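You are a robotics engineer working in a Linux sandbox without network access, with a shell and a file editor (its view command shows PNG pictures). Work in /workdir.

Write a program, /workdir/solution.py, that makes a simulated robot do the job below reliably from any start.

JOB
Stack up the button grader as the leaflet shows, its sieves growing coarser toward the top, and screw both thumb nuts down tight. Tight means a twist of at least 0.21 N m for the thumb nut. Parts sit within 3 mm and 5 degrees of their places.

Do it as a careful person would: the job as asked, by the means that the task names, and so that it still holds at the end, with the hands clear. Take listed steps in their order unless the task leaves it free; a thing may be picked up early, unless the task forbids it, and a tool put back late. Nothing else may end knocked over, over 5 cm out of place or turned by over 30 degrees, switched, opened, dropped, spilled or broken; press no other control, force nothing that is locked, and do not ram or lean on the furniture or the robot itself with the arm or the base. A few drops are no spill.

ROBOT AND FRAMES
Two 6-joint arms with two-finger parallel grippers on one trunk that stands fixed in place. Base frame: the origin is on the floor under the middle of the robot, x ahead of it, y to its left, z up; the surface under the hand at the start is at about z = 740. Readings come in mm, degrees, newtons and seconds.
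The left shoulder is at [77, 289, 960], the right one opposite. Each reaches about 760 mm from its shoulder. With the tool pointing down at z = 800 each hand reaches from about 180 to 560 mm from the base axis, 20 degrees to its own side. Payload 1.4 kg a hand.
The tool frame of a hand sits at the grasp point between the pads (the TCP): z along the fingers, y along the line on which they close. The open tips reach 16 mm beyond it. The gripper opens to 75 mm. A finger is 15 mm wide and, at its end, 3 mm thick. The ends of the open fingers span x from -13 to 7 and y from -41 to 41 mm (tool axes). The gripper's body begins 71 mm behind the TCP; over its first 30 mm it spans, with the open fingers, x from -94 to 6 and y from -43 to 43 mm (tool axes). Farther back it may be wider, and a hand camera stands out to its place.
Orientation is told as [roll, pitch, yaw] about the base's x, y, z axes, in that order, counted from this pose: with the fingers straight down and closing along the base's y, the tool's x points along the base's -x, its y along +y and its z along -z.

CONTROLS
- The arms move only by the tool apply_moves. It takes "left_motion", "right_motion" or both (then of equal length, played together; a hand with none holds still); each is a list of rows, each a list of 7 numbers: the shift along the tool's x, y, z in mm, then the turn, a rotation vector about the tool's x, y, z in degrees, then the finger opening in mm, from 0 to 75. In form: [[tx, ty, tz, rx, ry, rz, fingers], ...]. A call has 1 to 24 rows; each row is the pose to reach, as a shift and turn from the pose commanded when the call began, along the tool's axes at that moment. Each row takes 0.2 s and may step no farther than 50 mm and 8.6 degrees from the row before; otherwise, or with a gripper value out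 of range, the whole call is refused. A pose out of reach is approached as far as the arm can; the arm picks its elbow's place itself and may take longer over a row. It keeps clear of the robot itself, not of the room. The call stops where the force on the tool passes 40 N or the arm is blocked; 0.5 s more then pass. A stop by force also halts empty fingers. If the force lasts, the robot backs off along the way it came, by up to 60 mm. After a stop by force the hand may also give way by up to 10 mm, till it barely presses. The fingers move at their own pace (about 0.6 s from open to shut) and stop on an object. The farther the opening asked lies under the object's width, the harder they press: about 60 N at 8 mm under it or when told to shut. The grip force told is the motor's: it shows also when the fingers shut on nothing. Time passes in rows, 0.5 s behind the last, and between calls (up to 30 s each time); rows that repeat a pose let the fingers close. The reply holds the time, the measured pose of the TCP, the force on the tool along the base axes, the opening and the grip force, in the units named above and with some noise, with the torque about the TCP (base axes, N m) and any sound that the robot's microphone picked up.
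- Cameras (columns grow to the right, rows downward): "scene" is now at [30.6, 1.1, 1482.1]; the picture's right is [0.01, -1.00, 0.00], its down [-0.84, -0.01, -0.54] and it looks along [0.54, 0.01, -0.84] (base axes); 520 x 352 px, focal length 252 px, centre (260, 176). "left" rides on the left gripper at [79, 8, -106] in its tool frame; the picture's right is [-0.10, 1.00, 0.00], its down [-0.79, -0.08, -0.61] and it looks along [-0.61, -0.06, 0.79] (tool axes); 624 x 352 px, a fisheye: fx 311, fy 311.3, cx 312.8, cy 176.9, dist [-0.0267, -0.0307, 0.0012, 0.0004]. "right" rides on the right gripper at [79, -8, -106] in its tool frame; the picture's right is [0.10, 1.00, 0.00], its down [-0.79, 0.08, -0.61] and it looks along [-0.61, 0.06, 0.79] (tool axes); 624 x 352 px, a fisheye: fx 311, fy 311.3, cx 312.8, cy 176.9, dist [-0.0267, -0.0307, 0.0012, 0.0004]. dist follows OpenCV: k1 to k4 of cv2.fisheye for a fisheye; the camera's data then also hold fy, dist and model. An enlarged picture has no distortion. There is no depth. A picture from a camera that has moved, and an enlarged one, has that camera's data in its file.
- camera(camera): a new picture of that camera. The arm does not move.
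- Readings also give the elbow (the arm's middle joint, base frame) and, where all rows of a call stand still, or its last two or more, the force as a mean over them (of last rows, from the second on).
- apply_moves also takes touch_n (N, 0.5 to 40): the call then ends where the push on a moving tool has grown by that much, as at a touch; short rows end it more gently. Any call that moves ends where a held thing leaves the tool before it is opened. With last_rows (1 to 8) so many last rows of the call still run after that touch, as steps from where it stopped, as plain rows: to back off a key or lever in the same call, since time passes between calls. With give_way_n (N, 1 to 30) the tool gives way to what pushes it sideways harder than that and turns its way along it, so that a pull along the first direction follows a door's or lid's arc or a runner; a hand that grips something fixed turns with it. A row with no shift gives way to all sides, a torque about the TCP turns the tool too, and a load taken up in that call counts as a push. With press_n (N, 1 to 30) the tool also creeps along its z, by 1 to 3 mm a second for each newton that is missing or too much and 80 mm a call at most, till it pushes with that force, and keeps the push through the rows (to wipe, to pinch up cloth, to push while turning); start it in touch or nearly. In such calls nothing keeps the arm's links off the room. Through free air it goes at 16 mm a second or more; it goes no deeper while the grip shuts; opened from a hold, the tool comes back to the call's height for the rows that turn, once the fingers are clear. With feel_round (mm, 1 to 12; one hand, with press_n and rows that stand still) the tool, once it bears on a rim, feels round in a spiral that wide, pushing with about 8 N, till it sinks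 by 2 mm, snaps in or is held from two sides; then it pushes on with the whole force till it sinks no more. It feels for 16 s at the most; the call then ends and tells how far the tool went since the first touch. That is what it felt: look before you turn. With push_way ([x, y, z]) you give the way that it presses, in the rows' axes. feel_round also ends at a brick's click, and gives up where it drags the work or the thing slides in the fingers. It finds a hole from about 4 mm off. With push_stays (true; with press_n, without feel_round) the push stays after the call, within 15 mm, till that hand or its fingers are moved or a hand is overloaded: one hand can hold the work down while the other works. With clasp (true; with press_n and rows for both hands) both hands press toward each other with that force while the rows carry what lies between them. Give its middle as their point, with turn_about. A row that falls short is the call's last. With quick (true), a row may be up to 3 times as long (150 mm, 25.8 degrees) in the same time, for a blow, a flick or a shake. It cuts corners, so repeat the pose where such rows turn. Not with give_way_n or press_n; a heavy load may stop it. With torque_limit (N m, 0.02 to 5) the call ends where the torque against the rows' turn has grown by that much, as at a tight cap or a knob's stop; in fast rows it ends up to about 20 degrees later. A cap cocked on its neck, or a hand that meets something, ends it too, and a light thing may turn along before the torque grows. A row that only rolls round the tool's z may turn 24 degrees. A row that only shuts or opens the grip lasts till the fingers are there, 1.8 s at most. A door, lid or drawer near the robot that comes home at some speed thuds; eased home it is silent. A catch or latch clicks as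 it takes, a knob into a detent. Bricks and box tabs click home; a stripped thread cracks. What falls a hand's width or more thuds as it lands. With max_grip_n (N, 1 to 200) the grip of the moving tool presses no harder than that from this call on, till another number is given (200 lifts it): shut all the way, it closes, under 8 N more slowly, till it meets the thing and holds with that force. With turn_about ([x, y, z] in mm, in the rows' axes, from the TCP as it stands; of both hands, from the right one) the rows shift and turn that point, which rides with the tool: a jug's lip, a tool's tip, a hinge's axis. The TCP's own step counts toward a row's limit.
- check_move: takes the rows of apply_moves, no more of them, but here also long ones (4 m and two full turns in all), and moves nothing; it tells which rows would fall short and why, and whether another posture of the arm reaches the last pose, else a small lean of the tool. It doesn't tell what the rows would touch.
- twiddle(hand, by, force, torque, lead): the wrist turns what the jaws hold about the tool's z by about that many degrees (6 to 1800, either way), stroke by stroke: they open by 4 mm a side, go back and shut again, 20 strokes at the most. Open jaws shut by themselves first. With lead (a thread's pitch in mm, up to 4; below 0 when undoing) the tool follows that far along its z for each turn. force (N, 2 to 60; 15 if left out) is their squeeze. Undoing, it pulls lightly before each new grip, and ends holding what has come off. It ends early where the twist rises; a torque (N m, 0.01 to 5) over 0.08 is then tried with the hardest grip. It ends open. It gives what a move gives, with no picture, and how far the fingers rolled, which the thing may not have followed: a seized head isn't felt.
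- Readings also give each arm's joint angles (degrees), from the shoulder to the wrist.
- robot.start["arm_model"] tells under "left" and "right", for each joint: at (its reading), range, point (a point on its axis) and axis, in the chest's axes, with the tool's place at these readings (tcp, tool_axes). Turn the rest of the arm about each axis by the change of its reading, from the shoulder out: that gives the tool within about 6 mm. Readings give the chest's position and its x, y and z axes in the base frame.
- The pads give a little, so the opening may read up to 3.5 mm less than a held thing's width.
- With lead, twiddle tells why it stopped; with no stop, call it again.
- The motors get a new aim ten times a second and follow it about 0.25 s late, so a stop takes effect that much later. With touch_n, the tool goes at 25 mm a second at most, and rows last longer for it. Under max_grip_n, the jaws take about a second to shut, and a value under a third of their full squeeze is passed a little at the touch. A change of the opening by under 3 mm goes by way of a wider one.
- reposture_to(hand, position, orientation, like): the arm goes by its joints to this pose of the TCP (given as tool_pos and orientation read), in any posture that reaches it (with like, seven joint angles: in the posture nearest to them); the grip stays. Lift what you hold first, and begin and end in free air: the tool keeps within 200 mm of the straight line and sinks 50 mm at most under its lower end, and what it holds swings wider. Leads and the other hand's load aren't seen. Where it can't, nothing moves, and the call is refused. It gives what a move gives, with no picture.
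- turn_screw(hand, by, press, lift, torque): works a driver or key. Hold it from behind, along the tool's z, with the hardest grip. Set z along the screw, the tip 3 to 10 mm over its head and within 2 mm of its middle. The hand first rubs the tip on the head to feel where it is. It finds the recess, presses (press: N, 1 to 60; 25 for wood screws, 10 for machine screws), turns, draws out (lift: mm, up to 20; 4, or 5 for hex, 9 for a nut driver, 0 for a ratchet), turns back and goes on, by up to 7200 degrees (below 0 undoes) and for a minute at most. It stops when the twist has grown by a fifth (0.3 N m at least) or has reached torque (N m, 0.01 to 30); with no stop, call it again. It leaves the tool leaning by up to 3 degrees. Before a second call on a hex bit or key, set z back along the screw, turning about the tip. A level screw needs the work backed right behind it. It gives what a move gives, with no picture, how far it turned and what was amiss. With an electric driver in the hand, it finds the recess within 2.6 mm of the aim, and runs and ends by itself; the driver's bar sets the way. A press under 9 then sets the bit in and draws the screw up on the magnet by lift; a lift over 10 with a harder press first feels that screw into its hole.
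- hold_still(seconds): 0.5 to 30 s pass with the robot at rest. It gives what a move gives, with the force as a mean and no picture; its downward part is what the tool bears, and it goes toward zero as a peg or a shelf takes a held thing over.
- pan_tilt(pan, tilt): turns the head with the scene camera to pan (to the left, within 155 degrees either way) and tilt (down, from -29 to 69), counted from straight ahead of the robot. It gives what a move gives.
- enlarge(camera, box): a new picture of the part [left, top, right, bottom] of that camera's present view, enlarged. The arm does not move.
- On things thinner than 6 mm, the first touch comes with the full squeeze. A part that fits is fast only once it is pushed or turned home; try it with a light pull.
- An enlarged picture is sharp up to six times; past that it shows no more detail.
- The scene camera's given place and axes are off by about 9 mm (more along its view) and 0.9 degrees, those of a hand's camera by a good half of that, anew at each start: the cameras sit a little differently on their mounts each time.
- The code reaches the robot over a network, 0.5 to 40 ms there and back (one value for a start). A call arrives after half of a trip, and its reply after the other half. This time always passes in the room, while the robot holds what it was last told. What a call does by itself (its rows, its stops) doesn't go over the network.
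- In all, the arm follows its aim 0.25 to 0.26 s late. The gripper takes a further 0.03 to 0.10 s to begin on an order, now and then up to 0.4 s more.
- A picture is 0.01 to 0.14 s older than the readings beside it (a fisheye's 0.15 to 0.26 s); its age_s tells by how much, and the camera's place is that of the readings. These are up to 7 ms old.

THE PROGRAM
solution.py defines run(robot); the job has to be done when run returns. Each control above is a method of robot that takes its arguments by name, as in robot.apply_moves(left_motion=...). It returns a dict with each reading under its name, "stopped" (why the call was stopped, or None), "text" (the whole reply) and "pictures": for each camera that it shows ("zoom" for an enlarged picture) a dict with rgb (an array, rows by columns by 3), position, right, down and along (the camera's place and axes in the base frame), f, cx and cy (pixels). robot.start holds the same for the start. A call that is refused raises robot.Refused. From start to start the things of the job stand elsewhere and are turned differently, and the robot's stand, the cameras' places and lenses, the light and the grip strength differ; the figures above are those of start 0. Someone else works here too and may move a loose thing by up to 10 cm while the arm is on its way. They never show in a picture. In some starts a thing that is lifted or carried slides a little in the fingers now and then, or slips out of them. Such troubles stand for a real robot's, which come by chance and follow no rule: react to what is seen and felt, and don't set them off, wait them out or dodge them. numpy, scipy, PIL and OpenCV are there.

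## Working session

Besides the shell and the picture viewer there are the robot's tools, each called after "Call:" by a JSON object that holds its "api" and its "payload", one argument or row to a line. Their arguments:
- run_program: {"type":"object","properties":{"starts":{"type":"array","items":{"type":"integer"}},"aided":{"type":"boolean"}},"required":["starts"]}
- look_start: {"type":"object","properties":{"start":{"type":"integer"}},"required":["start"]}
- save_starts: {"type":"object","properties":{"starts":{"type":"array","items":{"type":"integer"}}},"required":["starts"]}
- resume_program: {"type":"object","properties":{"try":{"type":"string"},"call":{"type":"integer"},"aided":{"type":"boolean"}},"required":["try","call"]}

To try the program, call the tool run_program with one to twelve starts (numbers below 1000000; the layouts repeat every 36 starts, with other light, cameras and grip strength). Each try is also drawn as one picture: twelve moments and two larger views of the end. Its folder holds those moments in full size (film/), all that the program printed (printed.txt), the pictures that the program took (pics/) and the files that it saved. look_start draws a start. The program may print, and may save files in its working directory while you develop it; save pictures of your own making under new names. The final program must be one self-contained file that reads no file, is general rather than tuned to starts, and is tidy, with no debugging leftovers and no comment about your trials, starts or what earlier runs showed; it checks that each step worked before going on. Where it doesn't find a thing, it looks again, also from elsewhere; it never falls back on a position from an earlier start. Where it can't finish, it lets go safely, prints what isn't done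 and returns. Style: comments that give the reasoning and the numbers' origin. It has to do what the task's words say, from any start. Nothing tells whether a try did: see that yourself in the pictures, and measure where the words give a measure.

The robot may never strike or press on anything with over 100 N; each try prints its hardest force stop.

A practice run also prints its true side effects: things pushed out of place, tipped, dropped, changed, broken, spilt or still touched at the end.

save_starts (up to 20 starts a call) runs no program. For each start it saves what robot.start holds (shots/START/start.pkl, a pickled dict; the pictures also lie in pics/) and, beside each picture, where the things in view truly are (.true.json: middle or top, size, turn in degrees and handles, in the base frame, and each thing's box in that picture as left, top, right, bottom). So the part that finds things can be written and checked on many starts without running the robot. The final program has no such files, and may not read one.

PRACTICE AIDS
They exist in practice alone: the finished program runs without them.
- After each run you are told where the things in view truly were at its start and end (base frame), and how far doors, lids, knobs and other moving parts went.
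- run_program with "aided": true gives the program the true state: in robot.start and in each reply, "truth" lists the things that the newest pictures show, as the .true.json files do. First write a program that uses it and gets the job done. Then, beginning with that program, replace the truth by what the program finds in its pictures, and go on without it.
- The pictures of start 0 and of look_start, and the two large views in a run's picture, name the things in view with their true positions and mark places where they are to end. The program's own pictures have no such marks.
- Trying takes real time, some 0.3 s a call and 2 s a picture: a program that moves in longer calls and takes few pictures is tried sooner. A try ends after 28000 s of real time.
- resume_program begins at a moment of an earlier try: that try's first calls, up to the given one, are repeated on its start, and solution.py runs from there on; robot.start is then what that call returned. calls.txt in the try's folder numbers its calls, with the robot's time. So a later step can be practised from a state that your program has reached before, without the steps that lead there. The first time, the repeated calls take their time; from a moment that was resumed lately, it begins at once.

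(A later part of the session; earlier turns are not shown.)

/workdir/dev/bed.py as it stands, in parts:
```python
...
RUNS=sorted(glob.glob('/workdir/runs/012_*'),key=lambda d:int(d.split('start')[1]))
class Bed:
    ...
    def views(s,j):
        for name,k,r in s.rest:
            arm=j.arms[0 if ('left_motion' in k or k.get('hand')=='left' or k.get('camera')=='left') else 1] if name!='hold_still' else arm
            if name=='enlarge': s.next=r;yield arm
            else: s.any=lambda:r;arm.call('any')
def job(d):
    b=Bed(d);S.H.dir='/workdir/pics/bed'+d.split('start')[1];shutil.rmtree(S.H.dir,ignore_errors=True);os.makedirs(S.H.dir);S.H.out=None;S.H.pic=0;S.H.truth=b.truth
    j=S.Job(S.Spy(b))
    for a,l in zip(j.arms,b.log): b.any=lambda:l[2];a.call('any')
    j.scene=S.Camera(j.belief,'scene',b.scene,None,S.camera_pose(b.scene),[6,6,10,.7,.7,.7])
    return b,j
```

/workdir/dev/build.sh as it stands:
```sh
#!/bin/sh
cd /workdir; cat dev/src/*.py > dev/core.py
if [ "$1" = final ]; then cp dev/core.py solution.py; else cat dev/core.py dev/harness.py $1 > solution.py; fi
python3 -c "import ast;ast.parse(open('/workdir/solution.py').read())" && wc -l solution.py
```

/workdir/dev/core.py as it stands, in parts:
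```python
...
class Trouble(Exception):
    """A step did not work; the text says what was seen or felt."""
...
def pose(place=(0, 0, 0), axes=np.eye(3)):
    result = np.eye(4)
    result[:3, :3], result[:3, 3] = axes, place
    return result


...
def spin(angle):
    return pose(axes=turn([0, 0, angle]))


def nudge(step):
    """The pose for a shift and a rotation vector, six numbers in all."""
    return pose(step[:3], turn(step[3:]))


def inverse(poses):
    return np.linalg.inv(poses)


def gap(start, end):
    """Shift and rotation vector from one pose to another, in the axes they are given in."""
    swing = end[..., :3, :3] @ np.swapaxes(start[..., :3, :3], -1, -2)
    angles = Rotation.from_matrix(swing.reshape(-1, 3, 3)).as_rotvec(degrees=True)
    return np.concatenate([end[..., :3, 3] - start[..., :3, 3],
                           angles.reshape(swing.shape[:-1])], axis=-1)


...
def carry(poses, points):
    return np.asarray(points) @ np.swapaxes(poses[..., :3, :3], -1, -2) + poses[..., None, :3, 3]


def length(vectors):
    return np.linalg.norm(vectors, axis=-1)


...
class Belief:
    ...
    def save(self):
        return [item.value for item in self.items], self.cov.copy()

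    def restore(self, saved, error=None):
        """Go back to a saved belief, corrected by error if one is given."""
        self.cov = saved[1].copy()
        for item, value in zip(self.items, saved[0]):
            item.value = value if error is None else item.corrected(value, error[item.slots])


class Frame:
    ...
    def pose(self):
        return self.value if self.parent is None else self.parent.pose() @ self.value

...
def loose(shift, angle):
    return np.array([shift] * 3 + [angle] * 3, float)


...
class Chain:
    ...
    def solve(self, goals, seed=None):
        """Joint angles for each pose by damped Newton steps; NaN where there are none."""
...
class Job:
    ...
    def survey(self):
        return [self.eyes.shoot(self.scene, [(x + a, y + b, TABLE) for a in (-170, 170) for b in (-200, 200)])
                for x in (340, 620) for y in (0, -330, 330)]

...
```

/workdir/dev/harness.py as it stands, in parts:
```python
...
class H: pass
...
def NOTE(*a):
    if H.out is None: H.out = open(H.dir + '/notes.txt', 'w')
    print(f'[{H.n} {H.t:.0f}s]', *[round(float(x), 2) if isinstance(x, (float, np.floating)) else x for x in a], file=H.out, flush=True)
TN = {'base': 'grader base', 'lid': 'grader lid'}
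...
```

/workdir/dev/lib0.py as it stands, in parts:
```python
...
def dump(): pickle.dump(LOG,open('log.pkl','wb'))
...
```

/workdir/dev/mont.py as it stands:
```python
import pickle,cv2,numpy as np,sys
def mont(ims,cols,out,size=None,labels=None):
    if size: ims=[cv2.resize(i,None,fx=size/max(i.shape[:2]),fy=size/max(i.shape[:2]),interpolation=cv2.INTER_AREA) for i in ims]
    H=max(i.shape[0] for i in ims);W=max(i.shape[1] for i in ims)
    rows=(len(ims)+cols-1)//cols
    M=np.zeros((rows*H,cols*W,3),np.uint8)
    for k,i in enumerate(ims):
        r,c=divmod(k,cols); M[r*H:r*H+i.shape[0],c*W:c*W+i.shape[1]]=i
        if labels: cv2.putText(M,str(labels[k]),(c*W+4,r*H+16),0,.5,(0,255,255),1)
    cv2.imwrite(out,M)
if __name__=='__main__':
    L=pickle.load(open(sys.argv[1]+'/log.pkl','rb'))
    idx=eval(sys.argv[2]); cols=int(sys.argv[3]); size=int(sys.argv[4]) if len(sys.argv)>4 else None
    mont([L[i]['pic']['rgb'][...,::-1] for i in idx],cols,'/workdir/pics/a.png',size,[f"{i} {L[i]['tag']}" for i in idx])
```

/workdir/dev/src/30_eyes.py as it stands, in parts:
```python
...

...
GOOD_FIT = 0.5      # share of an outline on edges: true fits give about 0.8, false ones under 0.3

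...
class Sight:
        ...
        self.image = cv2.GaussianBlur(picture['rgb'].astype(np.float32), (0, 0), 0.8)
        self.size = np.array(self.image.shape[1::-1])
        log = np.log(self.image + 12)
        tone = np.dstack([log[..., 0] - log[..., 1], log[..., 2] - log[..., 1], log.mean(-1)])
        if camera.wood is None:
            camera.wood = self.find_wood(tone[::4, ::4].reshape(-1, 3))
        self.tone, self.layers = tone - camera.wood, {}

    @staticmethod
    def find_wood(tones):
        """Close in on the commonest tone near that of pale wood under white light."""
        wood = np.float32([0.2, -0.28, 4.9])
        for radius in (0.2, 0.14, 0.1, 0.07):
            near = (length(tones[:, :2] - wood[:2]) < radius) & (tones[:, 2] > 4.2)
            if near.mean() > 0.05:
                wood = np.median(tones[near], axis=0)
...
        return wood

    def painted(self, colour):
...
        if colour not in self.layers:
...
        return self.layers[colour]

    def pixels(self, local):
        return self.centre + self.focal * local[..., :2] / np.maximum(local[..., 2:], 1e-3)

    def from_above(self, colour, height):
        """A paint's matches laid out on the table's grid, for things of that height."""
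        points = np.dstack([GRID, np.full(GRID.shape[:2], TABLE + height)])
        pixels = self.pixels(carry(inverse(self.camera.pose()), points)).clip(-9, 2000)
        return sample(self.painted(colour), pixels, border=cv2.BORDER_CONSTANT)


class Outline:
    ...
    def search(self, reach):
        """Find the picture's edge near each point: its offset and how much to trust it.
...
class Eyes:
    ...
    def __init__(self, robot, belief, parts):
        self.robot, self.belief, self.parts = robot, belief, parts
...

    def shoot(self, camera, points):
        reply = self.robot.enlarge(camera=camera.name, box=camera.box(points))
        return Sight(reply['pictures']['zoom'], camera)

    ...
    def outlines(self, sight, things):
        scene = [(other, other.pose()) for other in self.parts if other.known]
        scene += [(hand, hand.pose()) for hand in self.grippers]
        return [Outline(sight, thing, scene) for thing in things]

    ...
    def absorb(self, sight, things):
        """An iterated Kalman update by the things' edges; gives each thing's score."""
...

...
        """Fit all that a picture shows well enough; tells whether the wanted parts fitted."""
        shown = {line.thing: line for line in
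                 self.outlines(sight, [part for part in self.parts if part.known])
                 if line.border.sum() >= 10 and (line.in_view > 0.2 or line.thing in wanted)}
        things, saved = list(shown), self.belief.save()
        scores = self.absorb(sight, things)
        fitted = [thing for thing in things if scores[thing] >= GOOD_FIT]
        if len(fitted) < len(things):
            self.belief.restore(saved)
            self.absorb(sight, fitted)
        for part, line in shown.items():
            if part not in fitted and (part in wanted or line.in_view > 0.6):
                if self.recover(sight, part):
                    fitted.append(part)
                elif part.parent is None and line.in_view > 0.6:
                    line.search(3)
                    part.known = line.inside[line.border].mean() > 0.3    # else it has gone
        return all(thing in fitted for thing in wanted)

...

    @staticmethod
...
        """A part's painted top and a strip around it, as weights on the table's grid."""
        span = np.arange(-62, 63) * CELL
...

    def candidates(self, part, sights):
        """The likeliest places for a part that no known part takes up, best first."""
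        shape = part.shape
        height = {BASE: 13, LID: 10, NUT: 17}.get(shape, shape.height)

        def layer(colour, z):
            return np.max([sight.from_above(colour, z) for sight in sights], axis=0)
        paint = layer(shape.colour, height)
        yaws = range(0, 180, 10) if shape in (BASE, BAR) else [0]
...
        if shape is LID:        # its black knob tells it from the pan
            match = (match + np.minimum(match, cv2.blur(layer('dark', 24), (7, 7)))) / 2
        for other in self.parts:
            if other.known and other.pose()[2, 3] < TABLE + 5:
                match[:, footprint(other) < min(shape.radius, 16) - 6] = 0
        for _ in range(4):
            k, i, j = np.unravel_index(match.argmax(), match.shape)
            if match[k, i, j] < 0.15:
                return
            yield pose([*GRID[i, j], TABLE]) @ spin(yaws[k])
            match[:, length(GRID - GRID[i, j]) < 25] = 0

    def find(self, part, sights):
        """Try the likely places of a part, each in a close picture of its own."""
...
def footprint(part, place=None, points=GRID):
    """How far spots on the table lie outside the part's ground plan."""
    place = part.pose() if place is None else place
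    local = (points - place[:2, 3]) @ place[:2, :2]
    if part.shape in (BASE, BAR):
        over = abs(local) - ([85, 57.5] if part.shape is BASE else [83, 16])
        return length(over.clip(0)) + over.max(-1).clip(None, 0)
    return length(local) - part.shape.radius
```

View /workdir/pics/a.png

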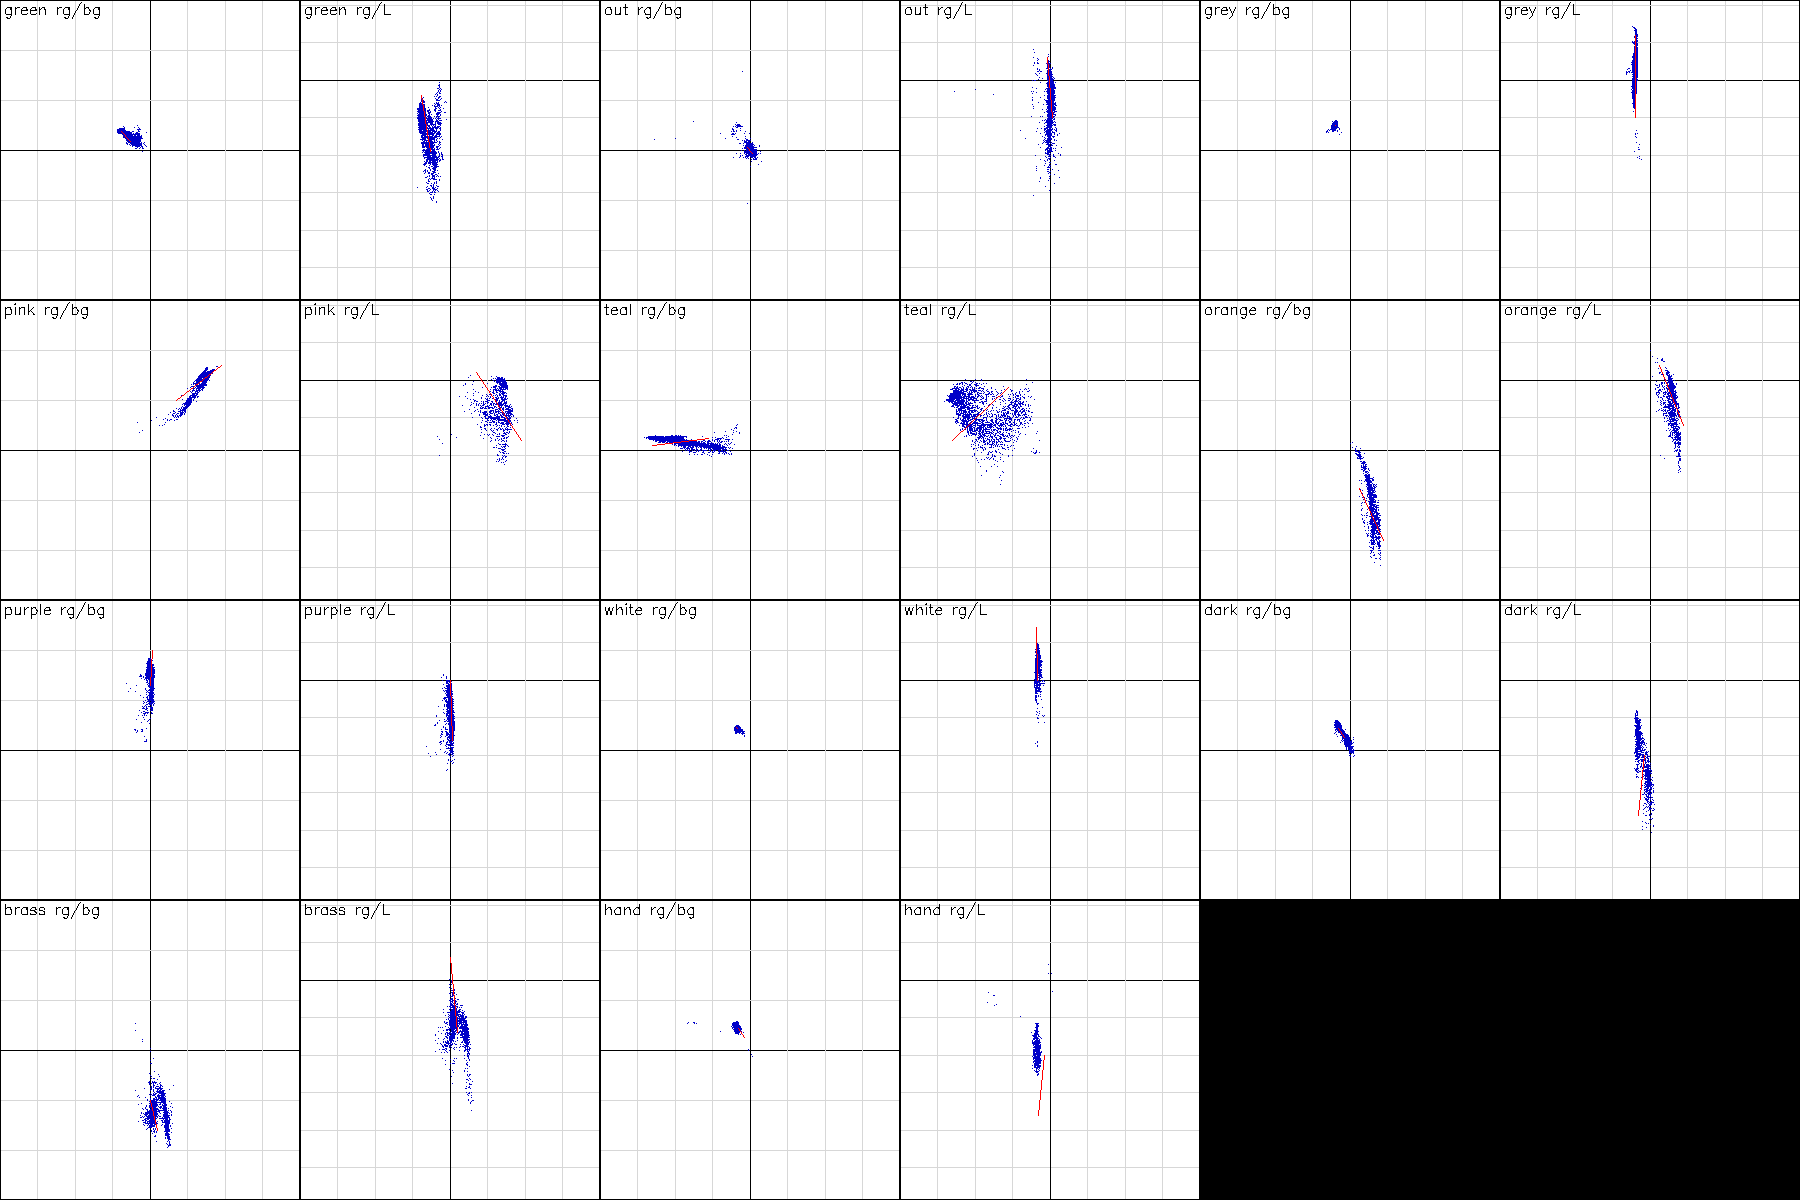

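```bash
cd /workdir/dev; python3 - <<'EOF'
s=open('src/30_eyes.py').read()
a=s.index('# A pixel is');b=s.index('GOOD_FIT =')
s=s[:a]+'''# A pixel's tone is (log red/green, log blue/green, log brightness) less the same for the table's
# wood, which cancels each camera's cast and gain. In pictures of the parts, the hues of a paint
# lie along a short line: (one end, other end, radius, darkest, brightest). Black plastic has a
# second look where its flanks mirror the wood.
PAINTS = {'pink': [((0.42, 0.38), (0.8, 0.78), 0.16, -1.4, 0.4)],
          'purple': [((0, 0.5), (0, 0.92), 0.13, -1.4, 0.4)],
          'teal': [((-0.45, 0.02), (-1.35, 0.12), 0.11, -1.5, 0.3)],
          'orange': [((0.2, -0.33), (0.33, -1.05), 0.14, -1.4, 0.5)],
          'brass': [((0.05, -0.45), (0.13, -0.85), 0.19, -1.4, 0.7)],
          'grey': [((-0.21, 0.25), (-0.18, 0.22), 0.09, -0.6, 0.8)],
          'white': [((-0.19, 0.23), (-0.15, 0.19), 0.09, -0.25, 0.8)],
          'green': [((-0.42, 0.2), (-0.21, 0.08), 0.08, -1.7, -0.15)],
          'dark': [((-0.19, 0.27), (-0.1, 0.14), 0.09, -3, -0.55),
                   ((-0.1, 0.14), (0, 0), 0.08, -3, -1.15)],
          'wood': [((-0.02, 0.02), (0.03, -0.03), 0.08, -0.6, 0.6)]}
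'''+s[b:]
a=s.index('    def painted(self, colour)');b=s.index('    def pixels(self, local)')
s=s[:a]+'''    def painted(self, colour):
        """From 0 to 1, how well each pixel matches a paint."""
        if colour not in self.layers:
            layer, light = np.float32(0), self.tone[..., 2]
            for start, end, radius, darkest, brightest in PAINTS[colour]:
                hue, line = self.tone[..., :2] - np.float32(start), np.float32(end) - start
                along = np.clip(hue @ line / (line @ line), 0, 1)
                match = np.minimum(1.5 - length(hue - along[..., None] * line) / radius,
                                   1 + np.minimum(light - darkest, brightest - light) / 0.2)
                layer = np.maximum(layer, match.clip(0, 1))
            self.layers[colour] = np.float32(layer)
        return self.layers[colour]

'''+s[b:]
s=s.replace('''                wood = np.median(tones[near], axis=0)
''','''                wood = np.median(tones[near], axis=0)
                wood[2] = np.quantile(tones[near, 2], 0.75)     # some of it lies in shadow
''')
s=s.replace("def study(self, sight, wanted=(), extra=()):","def study(self, sight, wanted=()):").replace("[*shown, *extra]","list(shown)").replace("for thing in (*wanted, *extra))","for thing in wanted)")
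s=s.replace('''        self.grippers = []
''','''        self.grippers, self.table, self.clear = [], None, None
''')
s=s.replace('''    @staticmethod
    def stencil(''','''    def map_table(self, sights):
        """Mark the bare wood, and as the table all that the largest stretch of it spans."""
        wood = np.max([sight.from_above('wood', 0) for sight in sights], axis=0)
        self.clear = cv2.blur(wood, (3, 3)) > 0.4
        broad = cv2.morphologyEx(np.uint8(self.clear), cv2.MORPH_OPEN, np.ones((9, 9)))
        _, labels, sizes, _ = cv2.connectedComponentsWithStats(broad)
        if len(sizes) < 2:
            raise Trouble('the table is not to be seen')
        spots = cv2.findNonZero(np.uint8(labels == 1 + sizes[1:, cv2.CC_STAT_AREA].argmax()))
        self.table = cv2.fillConvexPoly(0 * broad, cv2.convexHull(spots), 1) > 0

    @staticmethod
    def stencil(''')
a=s.index('        spots = np.stack(np.meshgrid(span');b=s.index('        inner = (out < 0)')
s=s[:a]+'''        out = footprint(shape, spin(yaw), np.stack(np.meshgrid(span, span, indexing='ij'), -1))
        rim = 8 if 'sieve' in part.name else 99                 # the wood shows through a mesh
        inner, outer = (out < 0) & (out > -rim), (out > 6) & (out < 16)
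        return np.float32(inner / inner.sum() - outer / outer.sum())

'''+s[s.index('    def candidates('):]
s=s.replace("def stencil(shape, yaw):","def stencil(part, yaw):").replace("out = footprint(shape, spin(yaw), np.stack(np.meshgrid(span, span, indexing='ij'), -1))","spots = np.stack(np.meshgrid(span, span, indexing='ij'), -1)\n        out = footprint(part, spin(yaw), spots)")
s=s.replace('''        match = np.array([cv2.filter2D(paint, -1, np.subtract(*self.stencil(shape, yaw)))
                          for yaw in yaws])
''','''        match = np.array([cv2.filter2D(paint, -1, self.stencil(part, yaw)) for yaw in yaws])
        match *= self.table
''')
s=s.replace("out = footprint(part","out = footprint(part").replace("length(local) - part.shape.radius","length(local) - part.shape.radius")
open('src/30_eyes.py','w').write(s)
EOF
./build.sh; cat > t_eye.py <<'EOF'
from bed import *
import multiprocessing as mp
cv2.setNumThreads(1)
def one(d):
    b,j=job(d);sights=j.survey();j.eyes.map_table(sights);out=[d[-8:]]
    for p in sorted(j.parts,key=lambda p:(p.shape is not S.LID,-p.shape.radius)): j.eyes.find(p,sights)
    n=S.H.pic-6
    for arm in b.views(j):
        s=j.eyes.shoot(arm.camera,[[0,0,0]]);sv=j.belief.save();sc=j.eyes.absorb(s,[arm.hand])[arm.hand]
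        if sc<.5: j.belief.restore(sv)
        j.eyes.study(s)
    E=[]
    for p in j.parts:
        ts=[t for t in b.truth if t['name']==S.TN.get(p.name,p.name)];c=p.pose()[:2,3]
        if p.known and ts: t=min(ts,key=lambda t:S.length(t['centre'][:2]-c));E.append(np.r_[c,c-t['centre'][:2]])
    E=np.array(E);m=E[:,2:].mean(0);r=E[:,:2]-E[:,:2].mean(0);t=np.c_[-r[:,1],r[:,0]];w=((E[:,2:]-m)*t).sum()/(t*t).sum()
    sc=[l.split('f=')[1].split(' ',1)[1].strip() for l in open(S.H.dir+'/notes.txt') if ' fit ' in l and ' ' in l.split('f=')[1].strip()]
    low=[x for l in sc for x in l.split() if float(x.split('=')[1])<.7]
    cv2.imwrite(S.H.dir+'/table.png',np.dstack([j.eyes.table*120,j.eyes.clear*200,j.eyes.clear*200]).astype(np.uint8)[::-1,::-1])
    return f"{d[-8:]} zooms {n} lost {[p.name for p in j.parts if not p.known]} off {m} rot {np.degrees(w):.2f} max {S.length(E[:,2:]-m-w*t).max():.1f} hand {[x[5:] for x in sc if x[:4]=='hand']} low {[x for x in low if x[:4]!='hand']}"
if __name__=='__main__':
    with mp.Pool(2) as P:
        for o in P.imap(one,RUNS): print(o)
EOF
export OMP_NUM_THREADS=1 OPENBLAS_NUM_THREADS=1; time python3 t_eye.py; python3 -c "
from mont import *;import glob
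mont([cv2.imread(f) for f in sorted(glob.glob('../pics/bed*/table.png'))],4,'../pics/a.png',400)"
```

```text
1092 solution.py
2_start2 zooms 12 lost [] off [-9.29 -9.01] rot -0.75 max 0.9 hand ['0.96', '0.57', '0.32', '0.91', '0.95', '0.79', '0.37', '0.88'] low []
2_start4 zooms 12 lost [] off [-9.03 -4.48] rot -0.42 max 0.8 hand ['0.93', '0.59', '0.32', '0.91', '0.93', '0.62', '0.57', '0.96'] low []
2_start5 zooms 12 lost [] off [-7.29 -0.37] rot -0.11 max 0.7 hand ['0.97', '0.63', '0.49', '0.91', '0.95', '0.72', '0.20', '0.97'] low ['base=0.50']
2_start8 zooms 12 lost [] off [0.43 1.41] rot -0.46 max 0.9 hand ['0.94', '0.75', '0.10', '0.91', '0.93', '0.84', '0.38', '0.95'] low ['lid=0.50']
_start10 zooms 12 lost [] off [-13.63  -4.67] rot -0.21 max 0.7 hand ['0.97', '0.83', '0.21', '0.88', '0.96', '0.79', '0.37', '0.88'] low ['lid=0.69', 'lid=0.69']
_start13 zooms 12 lost [] off [-12.5    0.28] rot 0.28 max 0.7 hand ['0.93', '0.91', '0.61', '0.89', '0.91', '0.70', '0.34', '0.94'] low []
_start14 zooms 12 lost [] off [-6.11 12.1 ] rot 0.60 max 0.6 hand ['0.95', '0.75', '0.73', '0.92', '0.86', '0.84', '0.57', '0.79'] low ['catc=0.00', 'base=0.69', 'lid=0.67']
_start16 zooms 12 lost [] off [-7.94 -0.1 ] rot -0.48 max 0.9 hand ['0.97', '0.76', '0.33', '0.89', '0.93', '0.51', '0.19', '0.91'] low ['base=0.44', 'lid=0.63', 'purp=0.69']
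_start19 zooms 12 lost [] off [ 1.17 13.13] rot 0.68 max 0.6 hand ['0.95', '0.81', '0.19', '0.97', '0.95', '0.84', '0.30', '0.97'] low ['thum=0.69', 'base=0.58', 'pink=0.63']
_start45 zooms 12 lost [] off [-21.05 -11.26] rot -0.18 max 0.7 hand ['0.98', '0.71', '0.49', '0.93', '0.93', '0.87', '0.29', '0.96'] low ['lid=0.64']
real	1m10.665s
user	1m50.778s
sys	0m1.818s
```

View /workdir/pics/a.png

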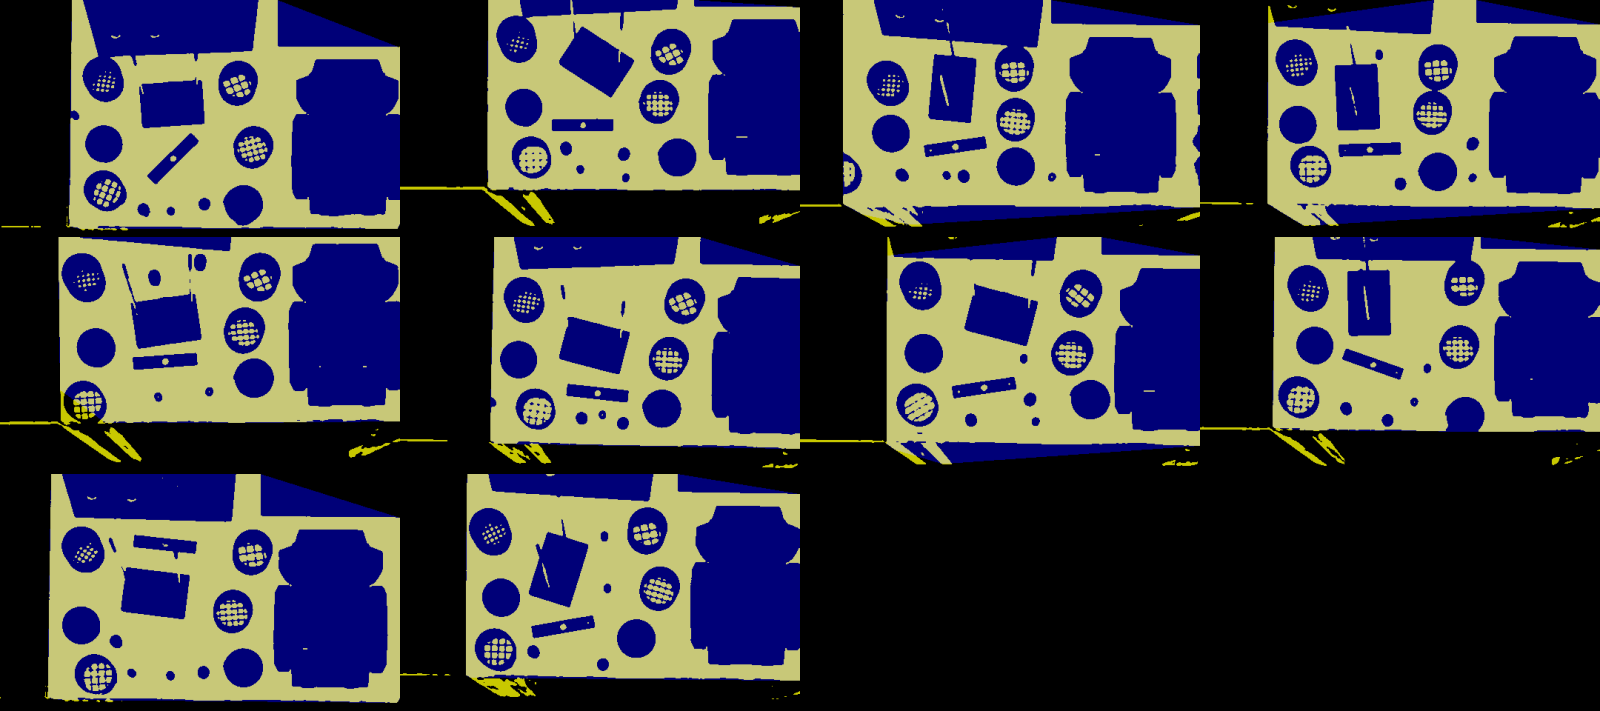

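```bash
cd /workdir/dev; python3 - <<'EOF'
import cv2
from mont import mont
mont([cv2.imread(f'../pics/bed8/fit/{i}.1.jpg')[200:560] for i in (19,20,21,25)],2,'../pics/a.png')
EOF
```

```text
(no output)
```

View /workdir/pics/a.png

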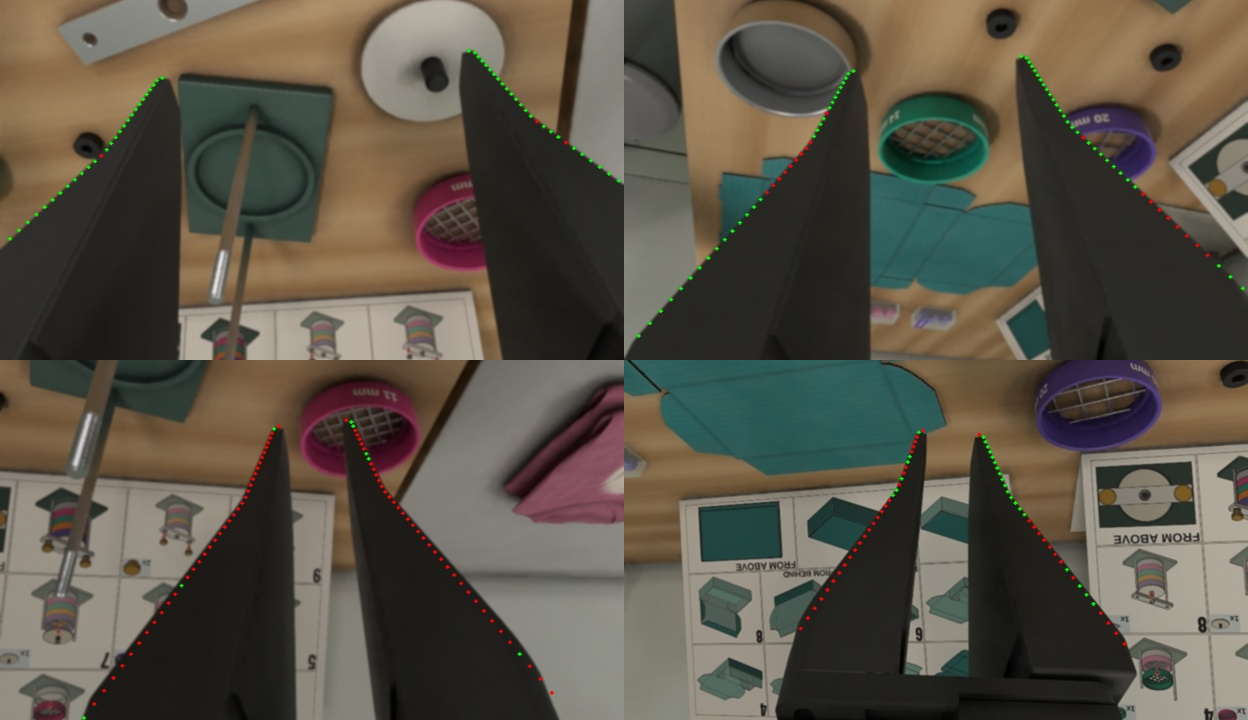

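```bash
cd /workdir/dev; export OMP_NUM_THREADS=1 OPENBLAS_NUM_THREADS=1; cat > fing2.py <<'EOF'
from bed import *
from scipy.optimize import least_squares
from scipy.sparse import lil_matrix
np.set_printoptions(precision=2,suppress=True,linewidth=170)
if not os.path.exists('fing2.pkl'):
    D=[]
    for n,d in enumerate(RUNS):
        b,j=job(d);M={a:a.camera.value.copy() for a in j.arms}
        for arm in b.views(j):
            s=j.eyes.shoot(arm.camera,[[0,0,0]]);j.eyes.absorb(s,[arm.hand])
            l=j.eyes.outlines(s,[arm.hand])[0];l.search(5);ok=l.trust>.25
            D.append(dict(arm=2*n+(arm.side<0),M=M[arm],w=arm.width,cmd=None,xy=((l.pixels+l.offsets[:,None]*l.normals)[ok]-s.centre)/s.focal,x0=S.gap(np.eye(4),S.inverse(M[arm])@S.inverse(arm.pose())@arm.camera.pose())))
    pickle.dump(D,open('fing2.pkl','wb'))
D=pickle.load(open('fing2.pkl','rb'))
print([d['w'] for d in D[:12]])
V0=np.array([(4.1,0,17.2),(4.1,2,17.2),(4.2,5.8,-4),(4.8,8.5,-15),(7,15,-35),(9.9,22.1,-57)])
def res(x):
    V=x[:18].reshape(6,3);C=x[18:138].reshape(20,6);dw=x[138:218];R=[]
    for k,d in enumerate(D):
        T=S.inverse(d['M']@S.nudge(C[d['arm']]));best=None
        for s in (1,-1):
            P=S.carry(T,(V+[0,(d['w']+dw[k])/2,0])*[1,s,1]);u=P[:,:2]/P[:,2:];a=u[:-1];e=u[1:]-a
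            q=d['xy'][:,None]-a;t=((q*e).sum(-1)/(e*e).sum(-1));t[:,:-1]=t[:,:-1].clip(None,1);t=t.clip(0)
            dist=S.length(q-t[...,None]*e)*np.sign(q[...,0]*e[:,1]-q[...,1]*e[:,0])*s
            best=dist if best is None else np.c_[best,dist]
        R.append(486*best[np.arange(len(best)),abs(best).argmin(1)]/.5)
    return np.concatenate(R+[((V-V0)/[[5,.01,5],[5,3,5],[5,3,.01],[5,3,.01],[5,3,.01],[5,3,.01]]).ravel(),(V[0]-V[1])[[0,2]]*100,(C/S.loose(3.5,.45)).ravel()*.5,dw/.2])
x=np.r_[V0.ravel(),np.concatenate([D[4*i+3]['x0'] for i in range(20)]),np.zeros(80)]
n=len(res(x));Sp=lil_matrix((n,218));i=0
for k,d in enumerate(D):
    m=len(d['xy']);Sp[i:i+m,:18]=1;Sp[i:i+m,18+6*d['arm']:24+6*d['arm']]=1;Sp[i:i+m,138+k]=1;i+=m
Sp[i:i+20,:18]=1
for k in range(200): Sp[i+20+k,18+k]=1
for it in range(12):
    from scipy.optimize._numdiff import approx_derivative,group_columns
    r=res(x);J=approx_derivative(res,x,abs_step=1e-4,method='2-point',sparsity=Sp).toarray();w=np.ones(n);w[:i]=1/(1+(r[:i]/2)**2)
    x=x-np.linalg.solve(J.T@(J*w[:,None]),J.T@(w*r))
r=res(x)[:i]*.5;print('rms',np.median(abs(r)),(abs(r)<1).mean());print(x[:18].reshape(6,3));C=x[18:138].reshape(20,6);print(C.mean(0),C.std(0),x[138:].reshape(-1,4).mean(0))
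for h in (0,1): print(np.mean([D[4*a]['M'][:3,:3]@C[a,:3] for a in range(h,20,2)],0),C[h::2,3:].mean(0))
EOF
time python3 fing2.py
```

```text
[75.0, 39.7, 14.9, 55.0, 75.0, 40.0, 15.1, 54.9, 74.7, 39.8, 14.8, 54.8]
rms 0.12056937514956245 0.9455713998794939
[[  5.75   0.    12.45]
 [  5.74   2.7   12.45]
 [  5.61   5.76  -4.  ]
 [  5.91   7.59 -15.  ]
 [  5.87  16.08 -35.  ]
 [  6.65  24.47 -57.  ]]
[ 0.16  2.09 -2.64 -0.1  -0.11  0.09] [3.54 3.46 6.69 0.39 0.3  0.3 ] [-0.01 -0.03  0.02  0.02]
[ 0.54  1.26 -4.45] [-0.05 -0.26 -0.01]
[-0.81 -0.81 -2.28] [-0.15  0.05  0.19]
real	0m16.929s
user	0m15.812s
sys	0m0.920s
```

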